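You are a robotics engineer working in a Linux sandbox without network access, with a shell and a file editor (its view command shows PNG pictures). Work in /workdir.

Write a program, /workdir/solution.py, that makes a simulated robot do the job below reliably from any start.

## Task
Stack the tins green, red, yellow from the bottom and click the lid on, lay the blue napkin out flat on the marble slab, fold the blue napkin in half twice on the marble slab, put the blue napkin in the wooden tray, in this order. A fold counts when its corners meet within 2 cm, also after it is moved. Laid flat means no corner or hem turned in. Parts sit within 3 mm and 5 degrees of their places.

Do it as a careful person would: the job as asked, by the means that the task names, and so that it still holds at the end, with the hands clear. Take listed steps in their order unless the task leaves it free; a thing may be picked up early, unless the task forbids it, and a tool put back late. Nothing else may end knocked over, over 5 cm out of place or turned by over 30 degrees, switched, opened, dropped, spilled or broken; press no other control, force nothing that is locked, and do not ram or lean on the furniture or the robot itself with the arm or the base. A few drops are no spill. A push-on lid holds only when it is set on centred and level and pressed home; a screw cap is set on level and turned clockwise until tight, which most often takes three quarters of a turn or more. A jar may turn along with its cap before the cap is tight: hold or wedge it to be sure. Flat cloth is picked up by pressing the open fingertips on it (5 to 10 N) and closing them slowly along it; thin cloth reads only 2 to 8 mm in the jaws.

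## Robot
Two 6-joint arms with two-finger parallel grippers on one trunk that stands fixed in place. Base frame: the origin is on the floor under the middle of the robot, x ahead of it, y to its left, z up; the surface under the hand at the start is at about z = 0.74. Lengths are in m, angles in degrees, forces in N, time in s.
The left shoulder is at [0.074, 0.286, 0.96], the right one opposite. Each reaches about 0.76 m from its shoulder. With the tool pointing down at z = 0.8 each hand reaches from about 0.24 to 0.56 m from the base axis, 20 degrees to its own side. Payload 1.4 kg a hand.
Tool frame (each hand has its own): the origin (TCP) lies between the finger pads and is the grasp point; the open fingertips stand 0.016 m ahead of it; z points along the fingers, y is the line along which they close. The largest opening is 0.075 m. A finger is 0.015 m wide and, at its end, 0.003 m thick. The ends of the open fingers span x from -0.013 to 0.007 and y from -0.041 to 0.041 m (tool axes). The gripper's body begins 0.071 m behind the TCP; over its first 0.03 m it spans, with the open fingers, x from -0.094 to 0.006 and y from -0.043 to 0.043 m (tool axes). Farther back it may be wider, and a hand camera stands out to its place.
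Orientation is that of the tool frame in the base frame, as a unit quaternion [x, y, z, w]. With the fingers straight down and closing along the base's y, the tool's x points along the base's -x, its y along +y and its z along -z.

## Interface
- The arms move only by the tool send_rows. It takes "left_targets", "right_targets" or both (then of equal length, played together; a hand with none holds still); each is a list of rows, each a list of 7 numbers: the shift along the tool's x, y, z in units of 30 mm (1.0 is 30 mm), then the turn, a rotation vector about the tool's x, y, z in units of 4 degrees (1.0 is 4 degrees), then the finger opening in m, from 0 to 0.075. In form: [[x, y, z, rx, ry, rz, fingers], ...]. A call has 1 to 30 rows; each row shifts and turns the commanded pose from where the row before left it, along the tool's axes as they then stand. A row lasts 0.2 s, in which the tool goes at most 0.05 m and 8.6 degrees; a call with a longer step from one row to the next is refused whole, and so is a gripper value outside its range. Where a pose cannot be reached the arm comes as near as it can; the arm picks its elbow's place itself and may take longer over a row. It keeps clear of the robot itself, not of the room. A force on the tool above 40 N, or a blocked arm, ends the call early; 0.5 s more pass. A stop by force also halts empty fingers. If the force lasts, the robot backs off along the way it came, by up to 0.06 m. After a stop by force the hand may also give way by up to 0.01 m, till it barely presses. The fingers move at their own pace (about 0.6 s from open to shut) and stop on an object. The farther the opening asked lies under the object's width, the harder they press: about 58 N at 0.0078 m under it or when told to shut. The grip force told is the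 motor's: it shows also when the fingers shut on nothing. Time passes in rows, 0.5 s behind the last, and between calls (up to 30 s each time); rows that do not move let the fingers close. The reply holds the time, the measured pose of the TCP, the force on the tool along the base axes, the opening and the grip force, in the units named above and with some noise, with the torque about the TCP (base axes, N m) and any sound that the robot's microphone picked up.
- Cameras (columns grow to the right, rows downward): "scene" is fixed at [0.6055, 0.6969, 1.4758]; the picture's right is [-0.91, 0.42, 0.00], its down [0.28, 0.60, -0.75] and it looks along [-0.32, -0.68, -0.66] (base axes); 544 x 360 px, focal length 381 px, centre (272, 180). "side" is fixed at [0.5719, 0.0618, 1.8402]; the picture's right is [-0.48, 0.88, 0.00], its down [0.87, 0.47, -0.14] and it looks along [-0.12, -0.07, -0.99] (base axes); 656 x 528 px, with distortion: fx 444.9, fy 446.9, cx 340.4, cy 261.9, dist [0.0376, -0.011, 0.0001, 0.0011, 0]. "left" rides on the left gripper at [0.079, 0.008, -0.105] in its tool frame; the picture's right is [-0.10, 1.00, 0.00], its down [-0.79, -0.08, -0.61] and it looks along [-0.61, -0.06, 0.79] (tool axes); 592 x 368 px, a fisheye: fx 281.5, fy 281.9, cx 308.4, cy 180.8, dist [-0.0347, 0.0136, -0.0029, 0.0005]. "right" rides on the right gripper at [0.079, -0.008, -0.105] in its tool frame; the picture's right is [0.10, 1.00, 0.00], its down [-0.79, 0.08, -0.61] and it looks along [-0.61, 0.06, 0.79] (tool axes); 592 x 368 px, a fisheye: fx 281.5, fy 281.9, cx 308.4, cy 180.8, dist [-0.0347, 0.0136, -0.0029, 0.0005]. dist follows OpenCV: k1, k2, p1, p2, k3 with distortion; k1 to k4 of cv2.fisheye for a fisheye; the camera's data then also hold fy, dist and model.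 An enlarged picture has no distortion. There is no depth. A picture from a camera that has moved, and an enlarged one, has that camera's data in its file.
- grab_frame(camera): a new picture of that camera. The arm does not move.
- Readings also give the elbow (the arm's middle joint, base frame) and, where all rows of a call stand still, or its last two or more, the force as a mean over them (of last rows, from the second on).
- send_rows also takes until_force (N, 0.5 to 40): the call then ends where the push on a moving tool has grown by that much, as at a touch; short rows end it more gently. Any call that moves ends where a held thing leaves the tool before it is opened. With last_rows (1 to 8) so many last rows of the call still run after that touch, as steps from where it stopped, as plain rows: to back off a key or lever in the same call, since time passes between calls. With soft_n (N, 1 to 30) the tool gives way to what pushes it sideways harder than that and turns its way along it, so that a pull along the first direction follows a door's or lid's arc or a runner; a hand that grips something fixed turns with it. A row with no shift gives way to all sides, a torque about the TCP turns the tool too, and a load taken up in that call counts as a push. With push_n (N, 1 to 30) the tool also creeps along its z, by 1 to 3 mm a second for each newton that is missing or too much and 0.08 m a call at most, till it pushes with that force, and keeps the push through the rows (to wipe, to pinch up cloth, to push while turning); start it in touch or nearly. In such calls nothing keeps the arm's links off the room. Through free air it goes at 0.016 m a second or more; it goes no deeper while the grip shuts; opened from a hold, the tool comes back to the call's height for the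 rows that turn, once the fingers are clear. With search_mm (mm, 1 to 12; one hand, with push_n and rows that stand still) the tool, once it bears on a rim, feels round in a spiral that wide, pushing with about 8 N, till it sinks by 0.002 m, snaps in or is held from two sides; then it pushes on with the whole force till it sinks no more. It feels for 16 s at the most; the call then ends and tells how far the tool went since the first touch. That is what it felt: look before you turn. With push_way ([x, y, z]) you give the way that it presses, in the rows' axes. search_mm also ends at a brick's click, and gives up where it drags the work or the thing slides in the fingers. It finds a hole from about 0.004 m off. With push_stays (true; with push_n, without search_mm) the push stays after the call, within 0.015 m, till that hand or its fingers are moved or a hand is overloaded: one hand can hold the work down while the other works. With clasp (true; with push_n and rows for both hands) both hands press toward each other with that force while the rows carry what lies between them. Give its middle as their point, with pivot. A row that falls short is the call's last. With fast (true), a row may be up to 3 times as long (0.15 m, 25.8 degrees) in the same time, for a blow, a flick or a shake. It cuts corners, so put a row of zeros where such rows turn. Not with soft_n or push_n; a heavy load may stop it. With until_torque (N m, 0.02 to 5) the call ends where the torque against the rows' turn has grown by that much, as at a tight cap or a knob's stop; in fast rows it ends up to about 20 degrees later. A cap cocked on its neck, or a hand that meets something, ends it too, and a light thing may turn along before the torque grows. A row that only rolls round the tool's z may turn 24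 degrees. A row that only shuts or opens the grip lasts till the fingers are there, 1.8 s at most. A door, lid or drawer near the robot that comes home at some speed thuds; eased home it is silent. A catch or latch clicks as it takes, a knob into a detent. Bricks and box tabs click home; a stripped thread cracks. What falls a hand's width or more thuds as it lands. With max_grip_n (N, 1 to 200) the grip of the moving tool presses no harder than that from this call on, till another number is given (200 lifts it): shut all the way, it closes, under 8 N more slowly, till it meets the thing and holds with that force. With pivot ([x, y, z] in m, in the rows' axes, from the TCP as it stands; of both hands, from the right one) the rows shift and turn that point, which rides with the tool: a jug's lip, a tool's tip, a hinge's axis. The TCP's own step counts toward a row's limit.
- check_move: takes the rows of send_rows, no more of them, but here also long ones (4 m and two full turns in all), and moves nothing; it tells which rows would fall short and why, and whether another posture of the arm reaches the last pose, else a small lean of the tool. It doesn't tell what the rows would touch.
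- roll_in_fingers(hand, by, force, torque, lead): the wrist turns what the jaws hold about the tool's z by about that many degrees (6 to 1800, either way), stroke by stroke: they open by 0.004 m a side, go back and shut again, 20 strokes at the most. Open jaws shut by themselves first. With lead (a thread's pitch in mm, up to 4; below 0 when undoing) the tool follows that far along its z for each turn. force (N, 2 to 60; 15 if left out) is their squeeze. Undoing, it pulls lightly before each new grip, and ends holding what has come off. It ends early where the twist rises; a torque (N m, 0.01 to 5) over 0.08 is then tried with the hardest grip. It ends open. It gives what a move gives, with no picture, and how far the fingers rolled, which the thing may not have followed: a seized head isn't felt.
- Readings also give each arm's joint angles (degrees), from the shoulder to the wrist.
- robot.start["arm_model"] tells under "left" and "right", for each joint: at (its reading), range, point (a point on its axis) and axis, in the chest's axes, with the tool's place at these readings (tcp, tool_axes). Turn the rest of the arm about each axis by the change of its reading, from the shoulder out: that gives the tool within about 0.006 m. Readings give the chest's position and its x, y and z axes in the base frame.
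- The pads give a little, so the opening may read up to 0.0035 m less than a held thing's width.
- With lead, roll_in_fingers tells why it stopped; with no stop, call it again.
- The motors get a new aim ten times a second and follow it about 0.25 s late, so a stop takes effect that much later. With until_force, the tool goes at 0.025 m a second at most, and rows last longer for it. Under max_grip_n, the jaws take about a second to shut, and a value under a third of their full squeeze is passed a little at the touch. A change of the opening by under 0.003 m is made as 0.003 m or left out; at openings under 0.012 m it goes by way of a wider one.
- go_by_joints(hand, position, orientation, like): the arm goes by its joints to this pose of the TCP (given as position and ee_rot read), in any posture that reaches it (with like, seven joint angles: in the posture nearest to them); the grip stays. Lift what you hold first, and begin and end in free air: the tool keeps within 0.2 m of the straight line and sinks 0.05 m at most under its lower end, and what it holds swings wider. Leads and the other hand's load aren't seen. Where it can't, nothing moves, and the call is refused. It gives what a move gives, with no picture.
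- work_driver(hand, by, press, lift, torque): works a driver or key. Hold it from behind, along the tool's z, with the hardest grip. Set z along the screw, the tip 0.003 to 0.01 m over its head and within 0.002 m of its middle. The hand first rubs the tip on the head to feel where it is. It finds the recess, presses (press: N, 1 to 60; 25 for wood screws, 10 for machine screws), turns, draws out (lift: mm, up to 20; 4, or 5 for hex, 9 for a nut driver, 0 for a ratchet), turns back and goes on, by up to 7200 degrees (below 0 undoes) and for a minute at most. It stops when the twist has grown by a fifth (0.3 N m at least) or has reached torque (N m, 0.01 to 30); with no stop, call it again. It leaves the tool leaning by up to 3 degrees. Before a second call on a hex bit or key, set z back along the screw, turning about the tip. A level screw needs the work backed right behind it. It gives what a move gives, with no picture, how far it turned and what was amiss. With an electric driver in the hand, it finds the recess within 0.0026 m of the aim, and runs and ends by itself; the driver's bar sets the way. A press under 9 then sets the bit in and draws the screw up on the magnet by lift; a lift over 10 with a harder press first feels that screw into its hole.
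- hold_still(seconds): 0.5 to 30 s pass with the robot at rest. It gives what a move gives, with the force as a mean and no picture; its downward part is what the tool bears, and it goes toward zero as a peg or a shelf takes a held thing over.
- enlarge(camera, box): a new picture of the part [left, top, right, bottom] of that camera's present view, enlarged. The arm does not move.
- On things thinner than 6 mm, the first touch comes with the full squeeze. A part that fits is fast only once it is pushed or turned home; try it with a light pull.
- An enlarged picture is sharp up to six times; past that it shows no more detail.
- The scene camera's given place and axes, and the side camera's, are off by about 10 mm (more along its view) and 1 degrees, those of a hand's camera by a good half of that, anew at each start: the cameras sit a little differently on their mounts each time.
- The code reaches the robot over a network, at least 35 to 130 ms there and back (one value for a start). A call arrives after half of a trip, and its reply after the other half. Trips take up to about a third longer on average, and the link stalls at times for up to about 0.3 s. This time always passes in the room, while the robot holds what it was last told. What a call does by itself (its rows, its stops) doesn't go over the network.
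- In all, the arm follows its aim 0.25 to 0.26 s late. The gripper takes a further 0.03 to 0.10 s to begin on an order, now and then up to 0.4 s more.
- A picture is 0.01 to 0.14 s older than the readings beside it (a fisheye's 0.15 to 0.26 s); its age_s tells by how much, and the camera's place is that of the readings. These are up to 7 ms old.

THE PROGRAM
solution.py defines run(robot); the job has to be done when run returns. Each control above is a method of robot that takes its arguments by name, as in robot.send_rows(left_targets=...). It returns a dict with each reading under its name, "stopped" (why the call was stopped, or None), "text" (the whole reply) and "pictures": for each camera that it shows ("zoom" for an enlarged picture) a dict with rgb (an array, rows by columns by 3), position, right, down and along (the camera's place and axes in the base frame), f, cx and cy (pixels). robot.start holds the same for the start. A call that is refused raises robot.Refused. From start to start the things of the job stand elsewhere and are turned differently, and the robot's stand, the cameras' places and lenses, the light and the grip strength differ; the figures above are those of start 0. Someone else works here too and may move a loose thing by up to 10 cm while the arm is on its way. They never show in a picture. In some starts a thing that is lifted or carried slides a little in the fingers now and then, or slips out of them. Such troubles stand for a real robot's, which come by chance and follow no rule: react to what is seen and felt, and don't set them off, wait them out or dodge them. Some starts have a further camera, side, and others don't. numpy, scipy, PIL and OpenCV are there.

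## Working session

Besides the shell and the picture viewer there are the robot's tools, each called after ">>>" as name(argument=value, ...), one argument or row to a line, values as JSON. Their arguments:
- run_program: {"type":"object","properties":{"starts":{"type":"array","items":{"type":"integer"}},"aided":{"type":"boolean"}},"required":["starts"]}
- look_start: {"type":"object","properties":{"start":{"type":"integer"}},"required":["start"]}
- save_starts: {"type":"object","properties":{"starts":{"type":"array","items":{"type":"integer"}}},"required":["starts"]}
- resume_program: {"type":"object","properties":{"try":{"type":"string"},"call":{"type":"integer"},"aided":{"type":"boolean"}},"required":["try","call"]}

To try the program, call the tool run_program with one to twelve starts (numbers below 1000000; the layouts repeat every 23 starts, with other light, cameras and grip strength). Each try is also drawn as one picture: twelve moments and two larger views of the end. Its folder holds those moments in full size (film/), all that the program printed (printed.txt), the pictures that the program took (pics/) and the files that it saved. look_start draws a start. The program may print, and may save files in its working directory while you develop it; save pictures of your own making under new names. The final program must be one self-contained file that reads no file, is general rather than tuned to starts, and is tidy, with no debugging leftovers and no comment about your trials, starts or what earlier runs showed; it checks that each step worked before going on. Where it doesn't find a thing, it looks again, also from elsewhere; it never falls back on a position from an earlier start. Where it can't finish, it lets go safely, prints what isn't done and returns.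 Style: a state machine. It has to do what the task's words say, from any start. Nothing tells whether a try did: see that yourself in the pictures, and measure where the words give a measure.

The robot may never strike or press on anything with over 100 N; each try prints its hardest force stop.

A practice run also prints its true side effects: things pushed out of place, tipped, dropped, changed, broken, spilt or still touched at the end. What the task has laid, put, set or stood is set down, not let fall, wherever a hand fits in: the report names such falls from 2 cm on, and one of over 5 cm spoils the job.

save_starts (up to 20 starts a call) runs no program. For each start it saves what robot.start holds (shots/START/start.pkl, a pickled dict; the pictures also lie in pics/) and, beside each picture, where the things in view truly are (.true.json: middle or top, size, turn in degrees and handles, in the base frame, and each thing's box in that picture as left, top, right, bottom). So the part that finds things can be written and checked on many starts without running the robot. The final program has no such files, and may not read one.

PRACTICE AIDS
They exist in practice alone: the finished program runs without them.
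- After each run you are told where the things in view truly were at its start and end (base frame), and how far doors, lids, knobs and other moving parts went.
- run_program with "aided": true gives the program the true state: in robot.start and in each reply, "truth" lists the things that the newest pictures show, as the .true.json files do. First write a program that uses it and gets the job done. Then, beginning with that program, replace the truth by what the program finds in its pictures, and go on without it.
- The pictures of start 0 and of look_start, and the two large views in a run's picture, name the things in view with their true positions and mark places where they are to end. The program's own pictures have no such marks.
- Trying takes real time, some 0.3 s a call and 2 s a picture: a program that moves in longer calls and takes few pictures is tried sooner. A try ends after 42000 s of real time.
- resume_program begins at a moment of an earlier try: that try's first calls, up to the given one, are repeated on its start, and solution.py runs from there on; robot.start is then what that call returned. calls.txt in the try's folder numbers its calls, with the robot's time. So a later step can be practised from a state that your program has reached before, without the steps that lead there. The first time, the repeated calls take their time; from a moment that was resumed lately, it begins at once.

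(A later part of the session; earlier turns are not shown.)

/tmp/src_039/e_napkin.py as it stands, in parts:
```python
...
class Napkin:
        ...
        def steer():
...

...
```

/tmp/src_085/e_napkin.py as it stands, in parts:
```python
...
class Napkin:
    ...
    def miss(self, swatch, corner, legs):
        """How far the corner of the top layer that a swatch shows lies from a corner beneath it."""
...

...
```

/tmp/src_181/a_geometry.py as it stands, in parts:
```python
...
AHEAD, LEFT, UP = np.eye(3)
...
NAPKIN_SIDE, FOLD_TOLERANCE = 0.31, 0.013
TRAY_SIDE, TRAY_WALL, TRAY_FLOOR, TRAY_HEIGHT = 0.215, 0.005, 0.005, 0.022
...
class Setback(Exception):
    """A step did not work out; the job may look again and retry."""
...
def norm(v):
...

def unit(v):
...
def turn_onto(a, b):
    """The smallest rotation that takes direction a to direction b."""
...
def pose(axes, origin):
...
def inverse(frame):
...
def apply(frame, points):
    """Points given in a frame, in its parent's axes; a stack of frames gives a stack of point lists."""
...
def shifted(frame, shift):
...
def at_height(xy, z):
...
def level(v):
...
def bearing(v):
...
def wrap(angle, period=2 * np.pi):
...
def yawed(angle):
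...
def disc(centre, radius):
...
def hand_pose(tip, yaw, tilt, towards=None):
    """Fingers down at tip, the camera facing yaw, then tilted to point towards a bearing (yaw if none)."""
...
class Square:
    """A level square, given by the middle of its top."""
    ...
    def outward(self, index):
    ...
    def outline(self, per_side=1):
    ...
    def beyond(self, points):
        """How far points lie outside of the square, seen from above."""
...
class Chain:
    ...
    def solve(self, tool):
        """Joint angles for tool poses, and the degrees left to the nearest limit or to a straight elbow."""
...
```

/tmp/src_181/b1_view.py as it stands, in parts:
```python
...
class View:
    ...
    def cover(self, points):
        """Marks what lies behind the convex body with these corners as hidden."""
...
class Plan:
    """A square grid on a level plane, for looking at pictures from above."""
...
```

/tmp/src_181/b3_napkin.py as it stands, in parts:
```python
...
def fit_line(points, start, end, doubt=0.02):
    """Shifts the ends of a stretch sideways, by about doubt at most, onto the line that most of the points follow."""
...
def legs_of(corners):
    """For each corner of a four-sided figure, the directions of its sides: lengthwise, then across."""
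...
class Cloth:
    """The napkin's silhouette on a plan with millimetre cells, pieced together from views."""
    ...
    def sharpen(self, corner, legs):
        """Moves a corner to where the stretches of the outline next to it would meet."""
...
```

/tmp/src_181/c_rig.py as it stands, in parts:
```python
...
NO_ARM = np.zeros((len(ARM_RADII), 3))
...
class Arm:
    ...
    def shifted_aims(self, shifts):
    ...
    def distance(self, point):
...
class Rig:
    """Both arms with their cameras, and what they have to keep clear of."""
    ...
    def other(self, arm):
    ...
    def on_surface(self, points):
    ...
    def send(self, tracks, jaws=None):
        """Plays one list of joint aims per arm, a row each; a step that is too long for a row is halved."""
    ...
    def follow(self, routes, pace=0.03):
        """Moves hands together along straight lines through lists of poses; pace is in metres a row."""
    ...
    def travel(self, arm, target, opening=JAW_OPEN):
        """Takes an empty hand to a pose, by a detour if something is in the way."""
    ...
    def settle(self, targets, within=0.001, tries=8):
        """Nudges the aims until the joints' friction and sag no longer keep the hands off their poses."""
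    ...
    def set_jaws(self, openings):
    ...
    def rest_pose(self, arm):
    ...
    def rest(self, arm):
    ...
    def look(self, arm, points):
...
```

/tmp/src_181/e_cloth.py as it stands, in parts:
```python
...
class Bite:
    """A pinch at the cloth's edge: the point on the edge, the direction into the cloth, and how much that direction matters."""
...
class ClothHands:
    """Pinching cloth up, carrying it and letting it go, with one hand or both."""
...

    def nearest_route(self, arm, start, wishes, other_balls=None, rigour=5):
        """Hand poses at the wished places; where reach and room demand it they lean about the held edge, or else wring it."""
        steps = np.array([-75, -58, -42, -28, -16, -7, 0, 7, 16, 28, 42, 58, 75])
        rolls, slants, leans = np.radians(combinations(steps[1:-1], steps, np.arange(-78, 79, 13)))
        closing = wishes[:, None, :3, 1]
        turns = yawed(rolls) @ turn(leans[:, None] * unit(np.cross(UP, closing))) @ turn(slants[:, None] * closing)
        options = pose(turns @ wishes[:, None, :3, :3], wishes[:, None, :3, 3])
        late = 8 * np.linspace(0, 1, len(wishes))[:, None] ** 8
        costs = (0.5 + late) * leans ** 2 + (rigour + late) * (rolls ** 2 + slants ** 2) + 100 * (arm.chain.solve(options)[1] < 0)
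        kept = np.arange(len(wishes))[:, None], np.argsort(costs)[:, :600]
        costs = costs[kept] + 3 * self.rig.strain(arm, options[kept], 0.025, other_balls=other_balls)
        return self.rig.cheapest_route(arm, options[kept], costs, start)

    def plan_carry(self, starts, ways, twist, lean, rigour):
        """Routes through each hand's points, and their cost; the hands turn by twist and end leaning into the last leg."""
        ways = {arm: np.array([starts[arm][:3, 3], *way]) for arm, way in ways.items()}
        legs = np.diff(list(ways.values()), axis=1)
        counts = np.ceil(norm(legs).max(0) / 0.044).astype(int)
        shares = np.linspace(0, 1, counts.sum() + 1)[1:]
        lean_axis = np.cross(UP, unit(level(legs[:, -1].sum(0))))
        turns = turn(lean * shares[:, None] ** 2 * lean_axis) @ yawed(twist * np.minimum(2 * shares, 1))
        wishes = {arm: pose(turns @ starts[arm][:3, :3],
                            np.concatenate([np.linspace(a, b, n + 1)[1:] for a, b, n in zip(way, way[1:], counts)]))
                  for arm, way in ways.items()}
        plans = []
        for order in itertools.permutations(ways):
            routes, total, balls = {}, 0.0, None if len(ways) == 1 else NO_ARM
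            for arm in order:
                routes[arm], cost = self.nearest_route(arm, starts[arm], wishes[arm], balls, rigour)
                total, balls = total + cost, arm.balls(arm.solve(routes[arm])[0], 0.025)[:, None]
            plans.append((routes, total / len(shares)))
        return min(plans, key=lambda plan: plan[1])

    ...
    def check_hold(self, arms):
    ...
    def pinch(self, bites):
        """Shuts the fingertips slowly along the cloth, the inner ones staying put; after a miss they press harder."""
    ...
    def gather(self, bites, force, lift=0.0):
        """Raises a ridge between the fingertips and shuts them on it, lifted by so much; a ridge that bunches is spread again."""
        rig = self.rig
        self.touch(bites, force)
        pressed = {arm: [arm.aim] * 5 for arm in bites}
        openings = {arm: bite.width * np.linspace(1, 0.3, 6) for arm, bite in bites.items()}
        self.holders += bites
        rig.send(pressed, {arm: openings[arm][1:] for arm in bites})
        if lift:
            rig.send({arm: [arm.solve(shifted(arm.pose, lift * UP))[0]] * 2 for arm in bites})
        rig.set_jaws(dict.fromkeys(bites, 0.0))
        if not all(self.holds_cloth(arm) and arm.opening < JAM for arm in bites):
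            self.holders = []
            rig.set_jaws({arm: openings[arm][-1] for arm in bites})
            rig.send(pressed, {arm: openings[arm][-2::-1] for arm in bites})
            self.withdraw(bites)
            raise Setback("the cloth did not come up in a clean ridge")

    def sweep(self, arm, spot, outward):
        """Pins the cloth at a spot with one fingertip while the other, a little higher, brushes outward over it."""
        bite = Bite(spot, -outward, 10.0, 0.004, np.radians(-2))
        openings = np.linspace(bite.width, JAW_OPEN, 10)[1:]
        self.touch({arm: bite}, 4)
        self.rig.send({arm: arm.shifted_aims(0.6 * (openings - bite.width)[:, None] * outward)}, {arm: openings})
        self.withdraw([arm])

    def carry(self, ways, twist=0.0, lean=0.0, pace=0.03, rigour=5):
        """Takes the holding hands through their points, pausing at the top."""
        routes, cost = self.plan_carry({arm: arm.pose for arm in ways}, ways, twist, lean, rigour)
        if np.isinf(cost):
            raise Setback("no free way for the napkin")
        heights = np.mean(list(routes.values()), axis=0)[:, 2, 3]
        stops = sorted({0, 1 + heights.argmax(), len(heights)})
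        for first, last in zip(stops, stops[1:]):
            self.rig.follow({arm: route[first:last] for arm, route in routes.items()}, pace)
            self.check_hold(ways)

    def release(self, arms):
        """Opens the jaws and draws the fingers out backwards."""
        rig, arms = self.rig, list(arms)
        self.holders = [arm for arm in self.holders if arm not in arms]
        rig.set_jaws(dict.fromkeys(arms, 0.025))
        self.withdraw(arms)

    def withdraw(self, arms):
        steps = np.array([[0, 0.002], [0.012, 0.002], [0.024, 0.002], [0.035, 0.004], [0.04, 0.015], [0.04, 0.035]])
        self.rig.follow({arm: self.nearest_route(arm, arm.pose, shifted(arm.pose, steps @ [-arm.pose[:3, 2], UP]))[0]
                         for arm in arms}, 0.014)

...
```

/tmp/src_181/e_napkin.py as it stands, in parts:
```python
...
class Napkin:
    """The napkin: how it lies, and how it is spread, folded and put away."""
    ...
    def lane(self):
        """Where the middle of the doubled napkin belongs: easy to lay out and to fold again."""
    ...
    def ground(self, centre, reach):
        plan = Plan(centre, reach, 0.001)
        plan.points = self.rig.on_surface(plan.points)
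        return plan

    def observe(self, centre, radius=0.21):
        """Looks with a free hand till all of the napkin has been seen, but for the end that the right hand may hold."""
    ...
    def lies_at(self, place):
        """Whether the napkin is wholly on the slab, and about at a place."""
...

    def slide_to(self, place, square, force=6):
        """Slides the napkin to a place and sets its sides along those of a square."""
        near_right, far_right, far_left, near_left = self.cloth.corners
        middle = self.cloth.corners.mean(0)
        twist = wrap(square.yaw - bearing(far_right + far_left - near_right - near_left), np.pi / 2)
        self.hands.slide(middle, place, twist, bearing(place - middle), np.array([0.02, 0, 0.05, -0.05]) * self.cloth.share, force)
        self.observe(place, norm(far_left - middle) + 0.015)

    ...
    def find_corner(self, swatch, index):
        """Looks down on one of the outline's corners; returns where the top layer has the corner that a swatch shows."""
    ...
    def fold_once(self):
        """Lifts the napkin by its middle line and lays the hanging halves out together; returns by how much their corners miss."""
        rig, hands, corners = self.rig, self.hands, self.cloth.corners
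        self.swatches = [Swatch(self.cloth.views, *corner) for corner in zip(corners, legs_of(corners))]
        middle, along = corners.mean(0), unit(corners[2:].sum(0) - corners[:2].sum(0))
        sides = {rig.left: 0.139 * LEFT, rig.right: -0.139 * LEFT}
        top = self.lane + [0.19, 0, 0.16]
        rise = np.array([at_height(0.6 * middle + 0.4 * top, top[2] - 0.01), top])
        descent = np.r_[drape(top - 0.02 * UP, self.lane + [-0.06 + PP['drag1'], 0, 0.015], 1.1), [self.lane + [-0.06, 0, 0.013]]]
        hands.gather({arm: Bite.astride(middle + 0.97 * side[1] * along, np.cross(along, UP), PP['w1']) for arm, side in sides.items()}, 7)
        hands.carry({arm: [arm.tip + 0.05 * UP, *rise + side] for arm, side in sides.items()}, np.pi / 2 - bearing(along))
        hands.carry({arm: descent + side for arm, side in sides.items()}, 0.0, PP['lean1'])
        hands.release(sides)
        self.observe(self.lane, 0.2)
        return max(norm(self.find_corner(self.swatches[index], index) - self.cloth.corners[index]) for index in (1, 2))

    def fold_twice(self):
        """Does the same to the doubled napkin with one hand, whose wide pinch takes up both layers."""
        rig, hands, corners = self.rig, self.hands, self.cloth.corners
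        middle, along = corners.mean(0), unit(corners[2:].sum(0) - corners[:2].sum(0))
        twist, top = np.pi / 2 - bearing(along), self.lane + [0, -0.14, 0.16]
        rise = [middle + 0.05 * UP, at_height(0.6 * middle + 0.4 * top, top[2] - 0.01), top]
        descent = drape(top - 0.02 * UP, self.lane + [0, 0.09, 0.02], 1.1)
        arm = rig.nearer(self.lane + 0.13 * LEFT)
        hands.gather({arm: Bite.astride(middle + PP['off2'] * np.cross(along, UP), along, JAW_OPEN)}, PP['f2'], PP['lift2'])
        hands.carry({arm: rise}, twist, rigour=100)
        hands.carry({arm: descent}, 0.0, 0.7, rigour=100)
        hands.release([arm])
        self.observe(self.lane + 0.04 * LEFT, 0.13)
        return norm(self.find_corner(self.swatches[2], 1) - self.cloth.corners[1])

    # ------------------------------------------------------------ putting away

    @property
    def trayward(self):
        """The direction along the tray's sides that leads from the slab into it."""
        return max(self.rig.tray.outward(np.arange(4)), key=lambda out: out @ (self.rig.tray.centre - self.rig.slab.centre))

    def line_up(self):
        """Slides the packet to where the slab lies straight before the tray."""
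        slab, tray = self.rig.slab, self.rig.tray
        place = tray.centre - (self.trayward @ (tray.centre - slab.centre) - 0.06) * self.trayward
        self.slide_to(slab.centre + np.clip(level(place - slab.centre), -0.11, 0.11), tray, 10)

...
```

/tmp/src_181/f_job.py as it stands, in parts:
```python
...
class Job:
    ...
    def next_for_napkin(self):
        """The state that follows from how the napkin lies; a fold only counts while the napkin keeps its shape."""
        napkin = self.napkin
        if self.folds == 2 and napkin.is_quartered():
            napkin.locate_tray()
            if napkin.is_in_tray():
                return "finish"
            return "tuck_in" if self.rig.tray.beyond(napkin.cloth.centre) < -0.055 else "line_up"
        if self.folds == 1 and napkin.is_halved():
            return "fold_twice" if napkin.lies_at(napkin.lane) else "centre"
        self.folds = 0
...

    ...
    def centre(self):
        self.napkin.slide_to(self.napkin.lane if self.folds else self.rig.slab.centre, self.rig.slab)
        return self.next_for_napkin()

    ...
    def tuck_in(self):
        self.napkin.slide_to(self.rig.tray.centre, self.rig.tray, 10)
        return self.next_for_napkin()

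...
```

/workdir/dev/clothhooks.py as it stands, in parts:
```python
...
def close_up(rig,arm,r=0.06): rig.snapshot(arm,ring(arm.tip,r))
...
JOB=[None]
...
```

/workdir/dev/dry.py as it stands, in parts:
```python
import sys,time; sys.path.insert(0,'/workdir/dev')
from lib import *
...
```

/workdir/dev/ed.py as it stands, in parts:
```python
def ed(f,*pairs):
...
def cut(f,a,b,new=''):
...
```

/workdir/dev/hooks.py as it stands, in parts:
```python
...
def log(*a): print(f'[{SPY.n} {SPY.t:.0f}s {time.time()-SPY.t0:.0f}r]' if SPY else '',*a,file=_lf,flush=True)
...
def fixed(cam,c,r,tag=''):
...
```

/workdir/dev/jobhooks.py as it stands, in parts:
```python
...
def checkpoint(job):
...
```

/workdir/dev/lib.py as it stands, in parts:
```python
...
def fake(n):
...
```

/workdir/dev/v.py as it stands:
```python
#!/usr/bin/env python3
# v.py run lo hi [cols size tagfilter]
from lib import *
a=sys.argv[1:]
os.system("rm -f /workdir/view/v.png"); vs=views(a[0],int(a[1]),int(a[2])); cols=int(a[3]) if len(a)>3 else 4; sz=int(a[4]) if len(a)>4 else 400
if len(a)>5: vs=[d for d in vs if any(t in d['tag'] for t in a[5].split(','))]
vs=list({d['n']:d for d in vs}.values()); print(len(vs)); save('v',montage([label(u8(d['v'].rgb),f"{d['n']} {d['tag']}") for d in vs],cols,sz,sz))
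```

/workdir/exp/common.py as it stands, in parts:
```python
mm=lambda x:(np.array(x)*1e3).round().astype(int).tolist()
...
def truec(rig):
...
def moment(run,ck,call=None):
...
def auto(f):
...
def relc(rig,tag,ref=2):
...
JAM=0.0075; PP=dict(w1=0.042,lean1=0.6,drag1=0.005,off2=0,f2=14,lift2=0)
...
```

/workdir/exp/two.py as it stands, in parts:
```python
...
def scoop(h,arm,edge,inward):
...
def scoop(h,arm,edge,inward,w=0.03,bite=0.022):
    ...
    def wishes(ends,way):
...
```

```bash
cd /workdir/dev; cat > /tmp/e1.py <<'E'
import sys; sys.path.insert(0,'/workdir/dev')
from ed import *
ed('src/e_cloth.py','''                  for arm, way in ways.items()}
        plans = []
        for order in itertools.permutations(ways):
            routes, total, balls = {}, 0.0, None if len(ways) == 1 else NO_ARM
            for arm in order:
                routes[arm], cost = self.nearest_route(arm, starts[arm], wishes[arm], balls, rigour)
                total, balls = total + cost, arm.balls(arm.solve(routes[arm])[0], 0.025)[:, None]
            plans.append((routes, total / len(shares)))
        return min(plans, key=lambda plan: plan[1])
''','''                  for arm, way in ways.items()}
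        return self.nearest_routes(wishes, rigour)
''','''    def plan_carry(self, starts, ways, twist, lean, rigour):
        """Routes through each hand's points, and their cost; the hands turn by twist and end leaning into the last leg."""
        ways = {arm: np.array([starts[arm][:3, 3], *way]) for arm, way in ways.items()}
''','''    def nearest_routes(self, wishes, rigour):
        """The same for all holding hands, which keep clear of each other."""
        plans = []
        for order in itertools.permutations(wishes):
            routes, total, balls = {}, 0.0, None if len(wishes) == 1 else NO_ARM
            for arm in order:
                routes[arm], cost = self.nearest_route(arm, wishes[arm], balls, rigour)
                total, balls = total + cost, arm.balls(arm.solve(routes[arm])[0], 0.025)[:, None]
            plans.append((routes, total))
        routes, total = min(plans, key=lambda plan: plan[1])
        if np.isinf(total):
            raise Setback("no free way for the napkin")
        return routes

    def plan_carry(self, ways, twist, lean, rigour):
        """Routes through each hand's points; the hands turn by twist and end leaning into the last leg."""
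        ways = {arm: np.array([arm.tip, *way]) for arm, way in ways.items()}
''','pose(turns @ starts[arm][:3, :3],','pose(turns @ arm.pose[:3, :3],',
'def nearest_route(self, arm, start, wishes,','def nearest_route(self, arm, wishes,','options[kept], costs, start)','options[kept], costs, arm.pose)',
'self.nearest_route(arm, arm.pose, shifted','self.nearest_route(arm, shifted',
'''        routes, cost = self.plan_carry({arm: arm.pose for arm in ways}, ways, twist, lean, rigour)
        if np.isinf(cost):
            raise Setback("no free way for the napkin")
''','''        routes = self.plan_carry(ways, twist, lean, rigour)
''','arm.opening < JAM','arm.opening < 0.0066',
'''    def sweep(self, arm, spot, outward):''','''    def scoop(self, arm, edge, inward):
        """Takes an edge that overhangs the slab by its faces; the lower fingertip feels along the table up to the slab."""
        rig, gape = self.rig, 0.03
        pointings = bearing(inward) - np.radians(np.arange(0, 31, 5))
        options = hand_pose(edge, pointings - np.pi / 2, np.radians(62), pointings)
        axes = options[np.minimum(arm.solve(options)[1], 15).argmax(), :3, :3]
        ready = pose(axes, at_height(edge - 0.012 * inward, rig.table + 0.003) + gape / 2 * axes[:, 1])
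        rig.rest(rig.other(arm))
        rig.travel(arm, shifted(ready, 0.05 * UP), gape)
        rig.follow({arm: [shifted(ready, 0.01 * UP), ready]}, 0.015)
        rig.settle({arm: ready}, 0.0012, 3)
        slack = arm.aim - arm.angles
        rig.send({arm: arm.shifted_aims(np.linspace(0, rig.slab.beyond(edge) + 0.018, 8)[:, None] * inward - 0.008 * UP)})
        log('NOTE at slab', mm(rig.slab.beyond(edge)), mm(rig.slab.beyond(arm.tip - gape / 2 * axes[:, 1])), mm(arm.tip - ready[:3, 3]), np.degrees(slack).round(1), arm.force); close_up(rig, arm)
        self.holders.append(arm)
        rig.send({arm: [arm.solve(shifted(arm.pose, 0.004 * UP))[0]] * 4}, {arm: gape * np.array([1, 0.7, 0.4, 0])})
        log('NOTE in hand', mm(sorted(apply(inverse(arm.pose), truec(rig)), key=norm)[:2]), arm.opening, mm(arm.tip - edge)); close_up(rig, arm)
        if not 0.0014 < arm.opening < 0.0066:
            self.release([arm])
            raise Setback("the fingers did not catch both layers")

    def sweep(self, arm, spot, outward):''',
'''    def release(self, arms):''','''    def steer(self, wishes, pace):
        """Takes the holding hands through their poses, as nearly as they can."""
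        self.rig.follow(self.nearest_routes(wishes, 2), pace)
        self.check_hold(wishes)

    def stroke_off(self, ways):
        """Parts the jaws a little and slides them off the held edge, each hand its way, which smooths that edge out."""
        steps = np.array([[0.01, 0.006], [0.025, 0.008], [0.04, 0.008], [0.04, 0.04]])
        self.holders = []
        self.rig.set_jaws(dict.fromkeys(ways, 0.012))
        self.rig.follow({arm: self.nearest_route(arm, shifted(arm.pose, steps @ [way, UP]))[0] for arm, way in ways.items()}, 0.012)

    def release(self, arms):''')
cut('src/e_napkin.py','    def fold_twice(self):','    # ------------------------------------------------------------ putting away','''    def corner_hold(self):
        """Where the doubled napkin is taken on its right end, beside the two corners there."""
        near, far = self.cloth.corners[:2]
        return at_height(far + 0.022 * unit(near - far), self.rig.slab.centre[2])

    def overhangs(self):
        """Whether a finger fits under those corners, while the crease lies on the slab."""
        slab = self.rig.slab
        return (0.014 < slab.beyond(self.corner_hold()) < 0.026 and slab.beyond(self.cloth.corners[0]) < 0.009
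                and abs(self.cloth.centre[0] - self.lane[0]) < 0.03)

    def slide_out(self):
        """Slides the doubled napkin to the right, a little askew, till only the corners of that end overhang the slab."""
        slab, corners = self.rig.slab, self.cloth.corners
        twist = slab.yaw - np.radians(9) - bearing(corners[1] - corners[0])
        spoke = yawed(twist) @ (self.corner_hold() - corners.mean(0))
        self.slide_to(self.lane + (slab.side / 2 + 0.02 - (self.lane + spoke - slab.centre) @ slab.outward(3)) * slab.outward(3), twist)

    def see_lower_end(self, guess, onward):
        """Looks past the hanging cloth at the end that lies on the slab; returns its far corner and that corner's legs."""
        rig = self.rig
        view = rig.look(rig.right, disc(guess - 0.03 * AHEAD, 0.1))
        hem = np.array([rig.right.tip + 0.035 * AHEAD, rig.left.tip - 0.035 * AHEAD])
        view.cover(np.r_[hem + 0.008 * onward, at_height(hem, guess[2]), hem - 0.1 * onward])
        cloth = Cloth(Plan(guess, 0.12, 0.001), [view])
        corner = cloth.outline[(cloth.outline @ (onward + np.cross(onward, UP))).argmax()]
        legs = np.array([unit(np.subtract(*fit_line(cloth.outline[cloth.inward @ onward < -0.8], corner + 0.12 * np.cross(UP, onward), corner))), -onward])
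        return cloth.sharpen(corner, legs), legs

    def fold_twice(self):
        """Turns the right end over onto the left one, held at its corners and at its crease; returns by how much the corners miss."""
        rig, hands = self.rig, self.hands
        near, far, far_left, _ = corners = at_height(self.cloth.corners, rig.slab.centre[2])
        (along, crease), (_, onward) = legs_of(corners)[:2]
        hands.scoop(rig.right, self.corner_hold(), onward)
        hands.pinch({rig.left: Bite(near + 0.022 * crease, along, 20.0, 0.021, np.radians((3, 1.5, 4.5)[hands.misses % 3]),
                                    lambda poses, yaws: 10 * np.maximum(0.3 + poses[:, 1, 2], 0) + 10 * (yaws > 0))})
        holds = {arm: level(arm.tip - far) @ np.linalg.pinv([-along, onward]) for arm in rig.arms}

        def arch(corner, hem, stations):
            """Poses for stations of the held end: how far onward from a corner, how high, and how far turned over."""
            ways, heights, shares = np.transpose(stations)
            tips = {arm: corner + beside * hem + np.c_[ways + bite * np.cos(np.pi * shares), heights - bite * np.sin(np.pi * shares)] @ [onward, UP]
                    for arm, (beside, bite) in holds.items()}
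            ahead = bearing(-hem)
            return {rig.right: hand_pose(tips[rig.right], ahead, 1.08 - 1.7 * shares, ahead + np.pi / 2),
                    rig.left: hand_pose(tips[rig.left], ahead + 3 * (shares - 0.5), 0.35 + 0.4 * np.sin(np.pi * shares),
                                        ahead + np.pi * np.minimum(shares - 0.5, 0))}

        log('NOTE holds', mm(list(holds.values()))); checkpoint(JOB[0])
        hands.steer(arch(far, -along, [[-0.02, 0.035, 0.08], [-0.04, 0.07, 0.17], [-0.04, 0.11, 0.28], [0, 0.14, 0.4],
                                       [0.05, 0.14, 0.5], [0.09, 0.115, 0.6]]), 0.025)
        corner, legs = self.see_lower_end(far_left - 0.065 * onward, onward)
        log('NOTE lower', mm(corner - far_left), mm(sorted(truec(rig) - corner, key=norm)[:2]), np.degrees(bearing(-legs)).round(), np.degrees(bearing(along)).round()); fixed('scene', corner - [0.07, 0.15, -0.05], 0.14, 'hang')
        hands.steer(arch(corner, legs[0], [[-0.09, 0.09, 0.68], [-0.06, 0.06, 0.78], [-0.03, 0.03, 0.9], [0, 0.005, 1]]), 0.015)
        fixed('scene', corner - [0.07, 0.06, 0], 0.11, 'down'); relc(rig, 'down', norm(truec(rig) - corner).argmin()); log('NOTE tips', mm(rig.right.tip - corner), mm(rig.left.tip - corner)); checkpoint(JOB[0])
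        hands.stroke_off({rig.right: onward, rig.left: unit(onward + 1.5 * legs[0])})
        self.observe(corner + NAPKIN_SIDE / 4 * legs.sum(0), 0.13)
        return norm(self.find_corner(self.swatches[0], 2) - self.cloth.corners[2])

''')
ed('src/e_napkin.py','''    def slide_to(self, place, square, force=6):
        """Slides the napkin to a place and sets its sides along those of a square."""
        near_right, far_right, far_left, near_left = self.cloth.corners
        middle = self.cloth.corners.mean(0)
        twist = wrap(square.yaw - bearing(far_right + far_left - near_right - near_left), np.pi / 2)
''','''    def skew_to(self, square):
        """The least twist that sets the napkin's sides along those of a square."""
        near_right, far_right, far_left, near_left = self.cloth.corners
        return wrap(square.yaw - bearing(far_right + far_left - near_right - near_left), np.pi / 2)

    def slide_to(self, place, twist, force=6):
        middle = self.cloth.corners.mean(0)
''','self.observe(place, norm(far_left - middle) + 0.015)','self.observe(place, norm(self.cloth.corners - middle).max() + 0.015)',
'''        plan = Plan(centre, reach, 0.001)
        plan.points = self.rig.on_surface(plan.points)
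''','''        """A plan of the surface that cloth would lie on; it bridges the step round the slab."""
        plan, slab = Plan(centre, reach, 0.001), self.rig.slab
        bridge = slab.centre[2] - np.maximum(slab.beyond(plan.points) - 0.02, 0) / 3
        plan.points[..., 2] = np.maximum(self.rig.on_surface(plan.points)[..., 2], bridge)
''',"-0.06 + PP['drag1']","-0.055","PP['w1']","0.042","PP['lean1']","0.6",
'-0.11, 0.11), tray, 10)','-0.11, 0.11), self.skew_to(tray), 10)')
ed('src/f_job.py','"fold_twice" if napkin.lies_at(napkin.lane) else "centre"','"fold_twice" if napkin.overhangs() else "slide_out"',
'self.napkin.slide_to(self.napkin.lane if self.folds else self.rig.slab.centre, self.rig.slab)','self.napkin.slide_to(self.rig.slab.centre, self.napkin.skew_to(self.rig.slab))',
'self.rig.tray.centre, self.rig.tray, 10)','self.rig.tray.centre, self.napkin.skew_to(self.rig.tray), 10)',
'''    def fold_twice(self):''','''    def slide_out(self):
        self.napkin.slide_out()
        return self.next_for_napkin()

    def fold_twice(self):''')
E
python3 /tmp/e1.py; cd /workdir; cat > exp/k.py <<'E'
moment('140_start15',329); moment('121_start15',322)
STOP=('line_up','draw_out','lay_flat'); FOLD_TOLERANCE=1
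auto(onward)
E
dev/x.sh exp/common.py exp/k.py; grep -n "plan_carry\|nearest_route(" src/*.py
```

```text
src/e_cloth.py:81:    def nearest_route(self, arm, wishes, other_balls=None, rigour=5):
src/e_cloth.py:100:                routes[arm], cost = self.nearest_route(arm, wishes[arm], balls, rigour)
src/e_cloth.py:108:    def plan_carry(self, ways, twist, lean, rigour):
src/e_cloth.py:213:        routes = self.plan_carry(ways, twist, lean, rigour)
src/e_cloth.py:230:        self.rig.follow({arm: self.nearest_route(arm, shifted(arm.pose, steps @ [way, UP]))[0] for arm, way in ways.items()}, 0.012)
src/e_cloth.py:241:        self.rig.follow({arm: self.nearest_route(arm, shifted(arm.pose, steps @ [-arm.pose[:3, 2], UP]))[0]
```

>>> resume_program(
  try="140_start15",
  call=329,
  aided=true,
)

```text
start 15: the program ran to its end; ended at 552 s after 55 calls; force stops 0; side effects: none; picture: runs/182_start15/film.png
truly, at the start (base frame, m): green tiffin tin middle [0.295, 0.54, 0.763], turned -90.0 degrees; red tiffin tin middle [0.307, 0.056, 0.763], turned -113.0 degrees; yellow tiffin tin middle [0.277, 0.66, 0.763], turned 119.0 degrees; tiffin lid middle [0.272, -0.083, 0.754], turned 131.0 degrees; blue napkin middle [0.556, 0.024, 0.76], its own corners [[0.559, 0.053, 0.741], [0.631, -0.002, 0.742], [0.59, 0.061, 0.778], [0.464, 0.024, 0.741]], 21% lying open; marble slab top [0.41, 0.29, 0.75], turned -90.0 degrees; lunch tray top [0.468, 0.6, 0.745], turned -89.0 degrees; wooden tray middle [0.468, 0.6, 0.751], turned -89.0 degrees
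truly, at the end (base frame, m): green tiffin tin middle [0.295, 0.54, 0.763], turned -90.0 degrees; red tiffin tin middle [0.295, 0.541, 0.803], turned -43.0 degrees; yellow tiffin tin middle [0.295, 0.542, 0.843], turned 121.0 degrees; tiffin lid middle [0.295, 0.542, 0.874], turned -148.0 degrees; blue napkin middle [0.39, 0.216, 0.756], its own corners [[0.471, 0.317, 0.751], [0.476, 0.312, 0.751], [0.481, 0.152, 0.754], [0.472, 0.148, 0.751]], 30% lying open; marble slab top [0.41, 0.29, 0.75], turned -90.0 degrees; lunch tray top [0.468, 0.6, 0.745], turned -89.0 degrees
```

```bash
cd /workdir/dev; cat ../runs/182*/log.txt | cut -c1-230; python3 v.py 182 330 400 4 480
```

```text
12:03:24
[329 457s 0r] FROM ('140_start15', 329, 329)
[335 466s 9r]   seen search 2 share 0.51 hem [0.32] open 0.49
[335 466s 9r]   SHAPE find_napkin -> slide_out sides [157, 310, 152, 317] cg [2, 2, 1, 5] eg 4 true [6, 308, 6, 310] [312, 306] 0.49
[335 466s 9r] NAP  [[465, 444, 751], [470, 440, 751], [460, 132, 753], [454, 134, 752]] open 0.49 top 0.764 jaws []
[335 466s 9r] STATE -> slide_out
[350 492s 58r]   seen slide_to 2 share 0.51 hem [0.321] open 0.49
[350 492s 58r]   SHAPE slide_out -> fold_twice sides [158, 309, 152, 317] cg [2, 2, 1, 4] eg 5 true [6, 310, 7, 311] [313, 308] 0.49
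[350 492s 58r] NAP  [[477, 398, 751], [482, 394, 751], [434, 88, 751], [428, 91, 750]] open 0.49 top 0.763 jaws []
[350 492s 58r] STATE -> fold_twice
[357 505s 71r] NOTE at slab 14 0 [9, 26, -1] [ 0.4  0.5  1.1 -0.9 -0.8 -0. ] [-4.4 -8.1  4.8]
[360 518s 124r] NOTE in hand [[-6, -2, -13], [-12, -1, -19]] 0.0038 [9, 14, 2]
[370 531s 181r]   drawn [('left', 2.1, [18, -6, 4], 'yaw -97 z [ 0.03 -0.3  -0.95]')]
[370 531s 181r] NOTE holds [[133, 18], [15, 15]]
[373 536s 211r] NOTE lower [-6, -79, 0] [[-2, -3, 1], [-7, 2, 1]] [-11.  81.] -6.0
[375 536s 213r] SETBACK fold_twice Setback('no free way for the napkin') ['fold_twice', 'fold_twice', 'steer', 'nearest_routes']
[377 539s 227r]   release at [2.1, 2.1]
[379 542s 238r] STATE -> find_napkin
[380 542s 238r] SPREAD fold_twice [7, 10] [[471, 317, 1], [476, 312, 1], [481, 152, 4], [472, 148, 1]] top 36
[384 552s 246r]   seen search 1 share 0.32 hem [0.144] open 0.3
[384 552s 246r]   SHAPE find_napkin -> draw_out sides [169, 191, 151, 186] cg [25, 12, 2, 4] eg 22 true [7, 160, 10, 169] [165, 164] 0.3
[384 552s 246r] STATE -> draw_out
[384 552s 246r] END
10
```

View /workdir/view/v.png

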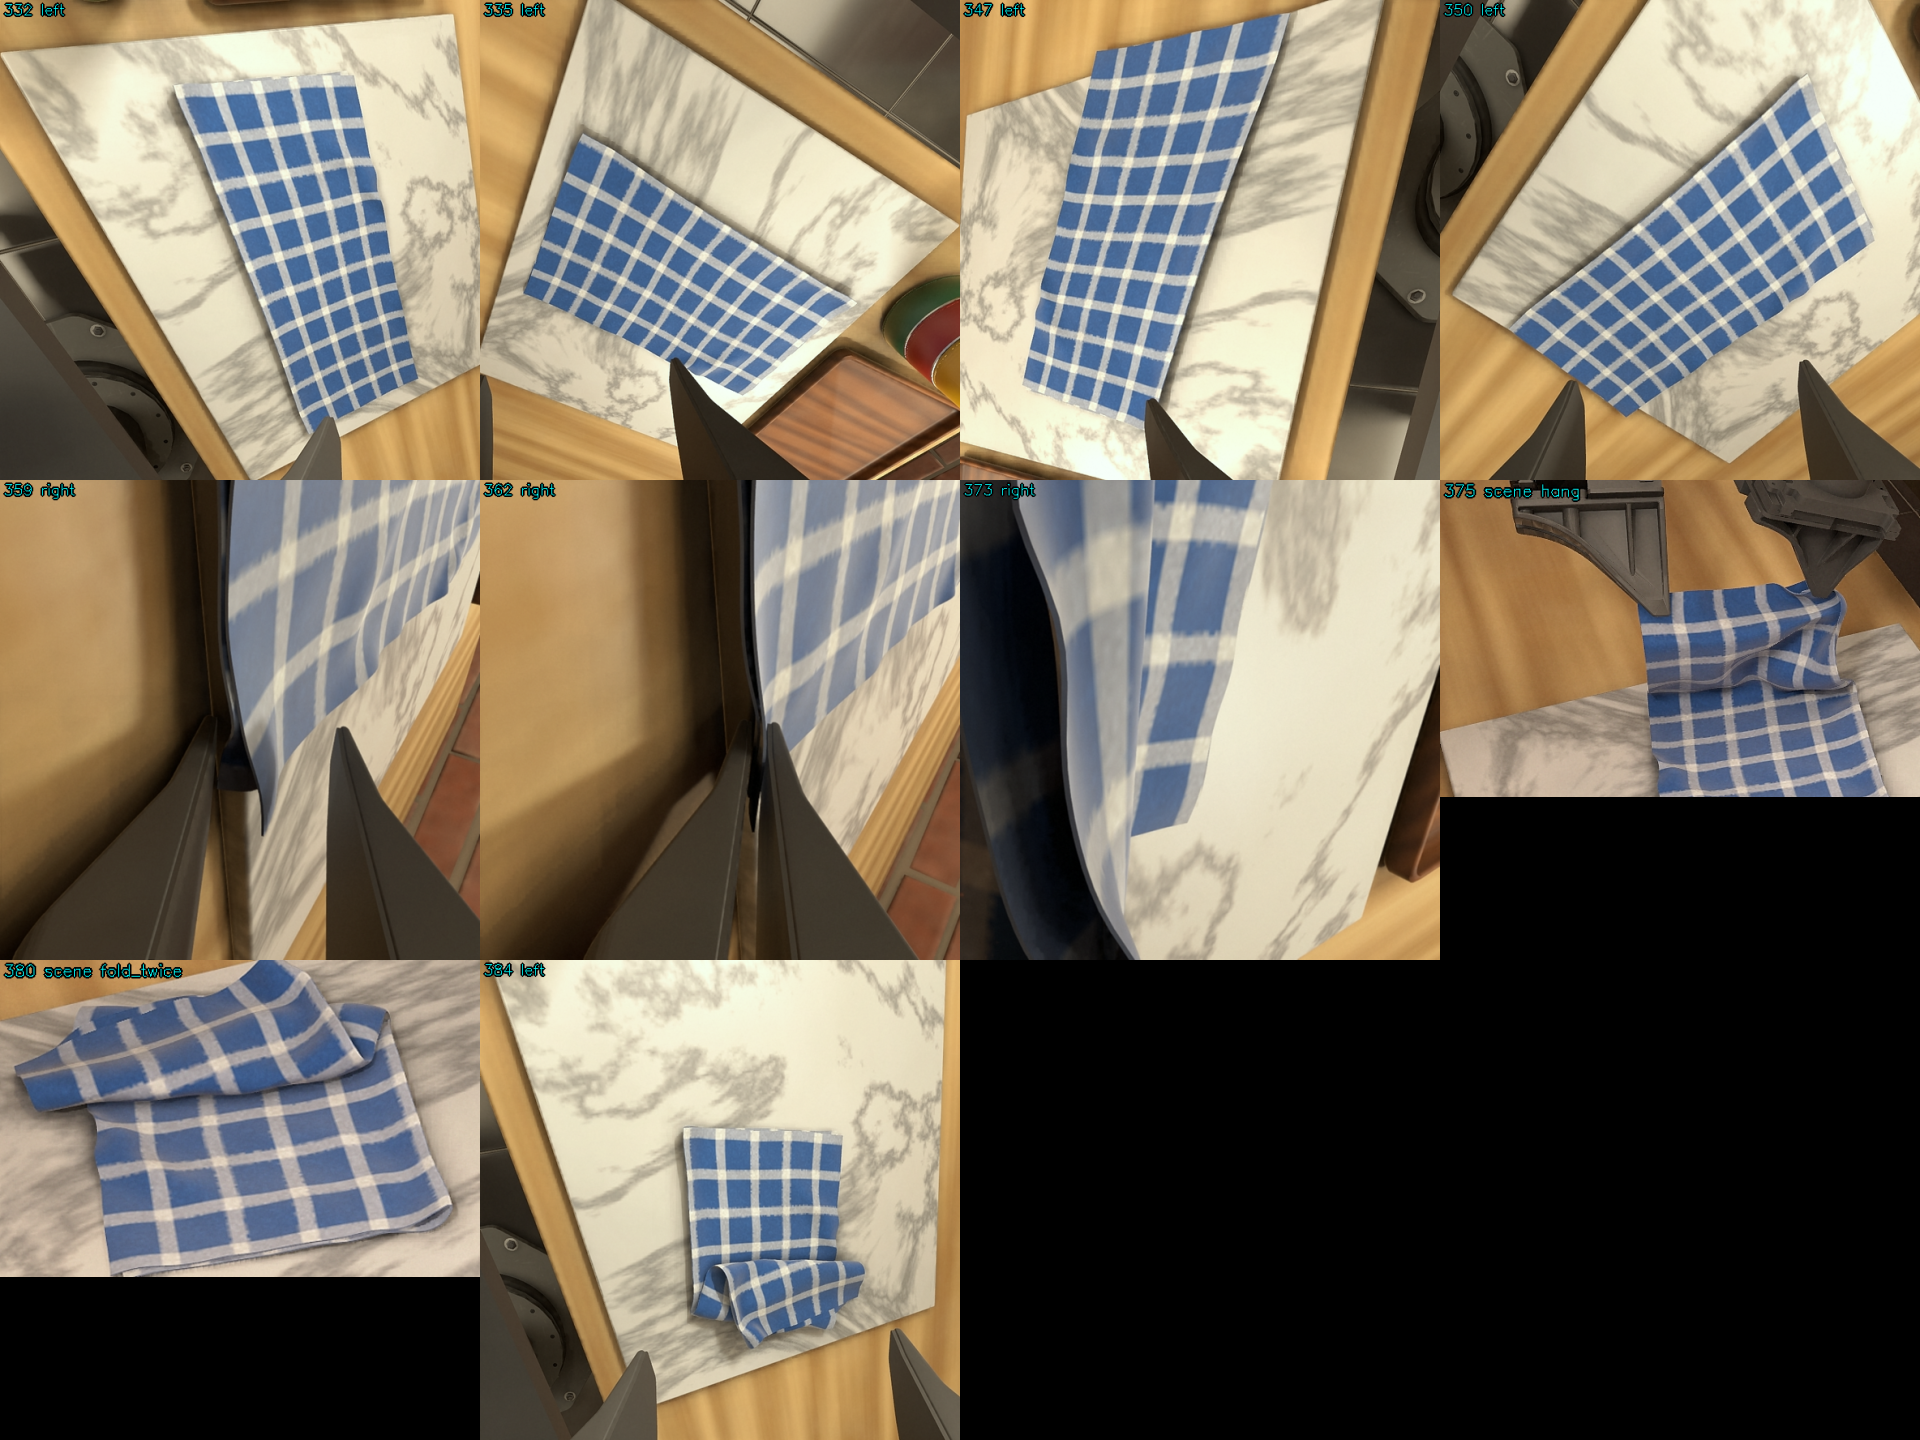

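```bash
cd /workdir/dev; cat > kin.py <<'E'
from lib import *
mm=lambda x:(np.array(x)*1e3).round().astype(int).tolist()
desc=lambda p:f"{np.degrees(bearing(-(turn_onto(p[:3, 2], -UP) @ p[:3, 0]))):.0f}/{p[:2,2].round(1)}"
import lib
for k in 'log close_up checkpoint fixed relc'.split(): setattr(lib,k,lambda *a,**k:None)
lib.mm=mm; lib.truec=lambda r:np.zeros((4,3)); lib.JOB=[None]
def _send(rig,tracks,jaws=None):
    for a,t in tracks.items():
        a.aim=a.angles=np.array(t[-1]); a.jaw=np.ravel((jaws or {}).get(a,a.jaw))[-1]; a.opening=max(a.jaw,0.002)
Rig.send=_send
class FC:
    def __init__(s,c): s.corners=s.box=c; s.centre=c.mean(0); s.share=norm(c[1]-c[0])*norm(c[2]-c[1])/0.31**2
def rect(c,d,w,yaw): return FC(c+np.array([[-d,-w,0],[d,-w,0],[d,w,0],[-d,w,0]])/2@yawed(yaw).T)
def setup(s):
    rig,T=fake(s); n=Napkin(rig); t=T['wooden tray']; rig.tray=Square(at_height(t['centre'],0.762),np.radians(wrap(t['yaw'] if 'yaw' in t else t['turn'],90)),TRAY_SIDE)
    for a in rig.arms: a.angles=a.aim=a.solve(rig.rest_pose(a))[0]
    n.observe=lambda *a:None; n.find_corner=lambda *a:0; n.swatches=[0]*4
    return rig,n,n.hands
E
cat > t_f2.py <<'E'
from kin import *
_nr=ClothHands.nearest_routes
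def nr(h,w,r):
    R=_nr(h,w,r); print('   ',*[f"{a.name[0]} {desc(q[len(q)//2])} {desc(q[-1])} room {a.solve(q)[1].min():.0f}" for a,q in sorted(R.items(),key=lambda x:x[0].name)],flush=True); return R
ClothHands.nearest_routes=nr
for s in map(int,sys.argv[1:]):
    rig,n,h=setup(s); sl=rig.slab.centre; n.cloth=rect(n.lane,0.155,0.31,0); print(s,sl[:2])
    def st(p,t,f=6): n.cloth=rect(p,0.155,0.31,t)
    n.slide_to=st; n.slide_out(); n.see_lower_end=lambda g,on:(g,np.array([np.cross(UP,on),-on]))
    try: n.fold_twice()
    except Setback as e: print('   FAIL',e)
E
python3 - <<'E'
from ed import *
ed('src/e_cloth.py','np.arange(-78, 79, 13)','np.arange(-104, 105, 13)','shifted(arm.pose, 0.004 * UP))[0]] * 4}, {arm: gape * np.array([1, 0.7, 0.4, 0])}','shifted(arm.pose, 0.007 * UP - 0.002 * inward))[0]] * 5}, {arm: gape * np.array([1, 1, 0.7, 0.4, 0])}')
ed('src/e_napkin.py','''        hands.steer(arch(far, -along, [[-0.02, 0.035, 0.08], [-0.04, 0.07, 0.17], [-0.04, 0.11, 0.28], [0, 0.14, 0.4],
                                       [0.05, 0.14, 0.5], [0.09, 0.115, 0.6]]), 0.025)
        corner, legs = self.see_lower_end(far_left - 0.065 * onward, onward)
''','''        back = np.interp(rig.right.distance(far_left), [0.55, 0.75], [0.02, 0.075]) * onward
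        hands.steer(arch(far - back, -along, [[norm(back) / 2, 0.035, 0.08], [0, 0.07, 0.17], [0, 0.11, 0.28], [0.04, 0.14, 0.4],
                                              [0.09, 0.14, 0.5], [0.12, 0.125, 0.57]]), 0.025)
        corner, legs = self.see_lower_end(far_left - back - 0.035 * onward, onward)
''','''        self.slide_to(self.lane + (slab.side / 2 + 0.02 - (self.lane + spoke - slab.centre) @ slab.outward(3)) * slab.outward(3), twist)''',
'''        place = np.array([max(slab.centre[0] - 0.075, 0.34), *slab.centre[1:]])
        self.slide_to(place + (slab.side / 2 + 0.023 - (place + spoke - slab.centre) @ slab.outward(3)) * slab.outward(3), twist)''',
'''        return (0.014 < slab.beyond(self.corner_hold()) < 0.026 and slab.beyond(self.cloth.corners[0]) < 0.009
                and abs(self.cloth.centre[0] - self.lane[0]) < 0.03)''','''        return 0.013 < slab.beyond(self.corner_hold()) < 0.027 and slab.beyond(self.cloth.corners[0]) < 0.009''','far + 0.022 * unit(near - far)','far + 0.026 * unit(near - far)')
E
(python3 t_f2.py 0 1 4 5 7 9 > /tmp/a.txt 2>&1 & python3 t_f2.py 15 11 13 16 17 18 > /tmp/b.txt 2>&1; wait); cat /tmp/a.txt /tmp/b.txt
```

```text
0 [ 0.46 -0.06]
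    l -38/[ 0.3 -0.5] -14/[ 0.4 -0.2] room 35 r -13/[0.1 0.8] 0/[-0.1  0.5] room 28
    l 42/[ 0.2 -0.1] 60/[ 0.1 -0.1] room 13 r -0/[-0.1  0.4] -2/[0.  0.3] room 37
1 [ 0.41 -0.01]
    l -39/[ 0.2 -0.4] -14/[ 0.4 -0.2] room 57 r -13/[0.1 0.8] 0/[-0.1  0.5] room 34
    l 41/[ 0.1 -0.2] 60/[ 0.1 -0.1] room 14 r -0/[-0.1  0.4] -2/[0.  0.3] room 46
4 [0.36 0.14]
    l -39/[ 0.2 -0.4] -14/[ 0.4 -0.2] room 48 r -2/[0.  0.8] 5/[0.1 0.5] room 40
    l 57/[ 0.1 -0.2] 69/[ 0.1 -0.1] room 25 r -7/[-0.1  0.5] -9/[0.  0.3] room 28
5 [0.41 0.19]
    l -39/[ 0.2 -0.4] -14/[ 0.4 -0.2] room 41 r -9/[0.1 0.7] 2/[0.2 0.5] room 44
    l 57/[ 0.1 -0.2] 69/[ 0.1 -0.1] room 29 r -4/[0.1 0.4] -4/[0.3 0.3] room 34
7 [0.46 0.29]
    l -30/[ 0.2 -0.4] -5/[ 0.4 -0.2] room 37 r -9/[0.1 0.7] -4/[0.1 0.5] room 47
    l 51/[ 0.4 -0.2] 69/[ 0.3 -0.2] room 24 r -11/[0.2 0.6] -10/[0.5 0.4] room 20
9 [ 0.36 -0.06]
    l -36/[ 0.1 -0.6] -4/[ 0.2 -0.4] room 40 r -9/[0.1 0.6] -2/[0.  0.3] room 34
    l 41/[ 0.1 -0.2] 48/[ 0.  -0.2] room 21 r -0/[-0.1  0.4] 7/[-0.   0.3] room 44
15 [0.41 0.29]
    l -39/[ 0.2 -0.4] -14/[ 0.4 -0.2] room 29 r -9/[0.1 0.7] -12/[0.2 0.7] room 52
    l 50/[ 0.1 -0.2] 69/[ 0.1 -0.1] room 29 r -8/[0.3 0.6] -1/[0.4 0.5] room 35
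11 [0.36 0.24]
    l -50/[ 0.2 -0.6] -11/[ 0.3 -0.4] room 28 r -16/[0.2 0.7] -11/[0.2 0.5] room 46
    l 50/[ 0.1 -0.2] 69/[ 0.  -0.3] room 29 r -6/[0.3 0.4] 3/[0.4 0.3] room 35
13 [0.46 0.04]
    l -38/[ 0.3 -0.5] -14/[ 0.4 -0.2] room 59 r -13/[0.1 0.8] -2/[0.  0.5] room 34
    l 42/[ 0.2 -0.1] 61/[ 0.1 -0. ] room 21 r -2/[0.  0.4] 6/[0.1 0.3] room 40
Traceback (most recent call last):
  File "/workdir/dev/t_f2.py", line 7, in <module>
    rig,n,h=setup(s); sl=rig.slab.centre; n.cloth=rect(n.lane,0.155,0.31,0); print(s,sl[:2])
            ~~~~~^^^
  File "/workdir/dev/kin.py", line 15, in setup
    rig,T=fake(s); n=Napkin(rig); t=T['wooden tray']; rig.tray=Square(at_height(t['centre'],0.762),np.radians(wrap(t['yaw'] if 'yaw' in t else t['turn'],90)),TRAY_SIDE)
                                    ~^^^^^^^^^^^^^^^
KeyError: 'wooden tray'
```

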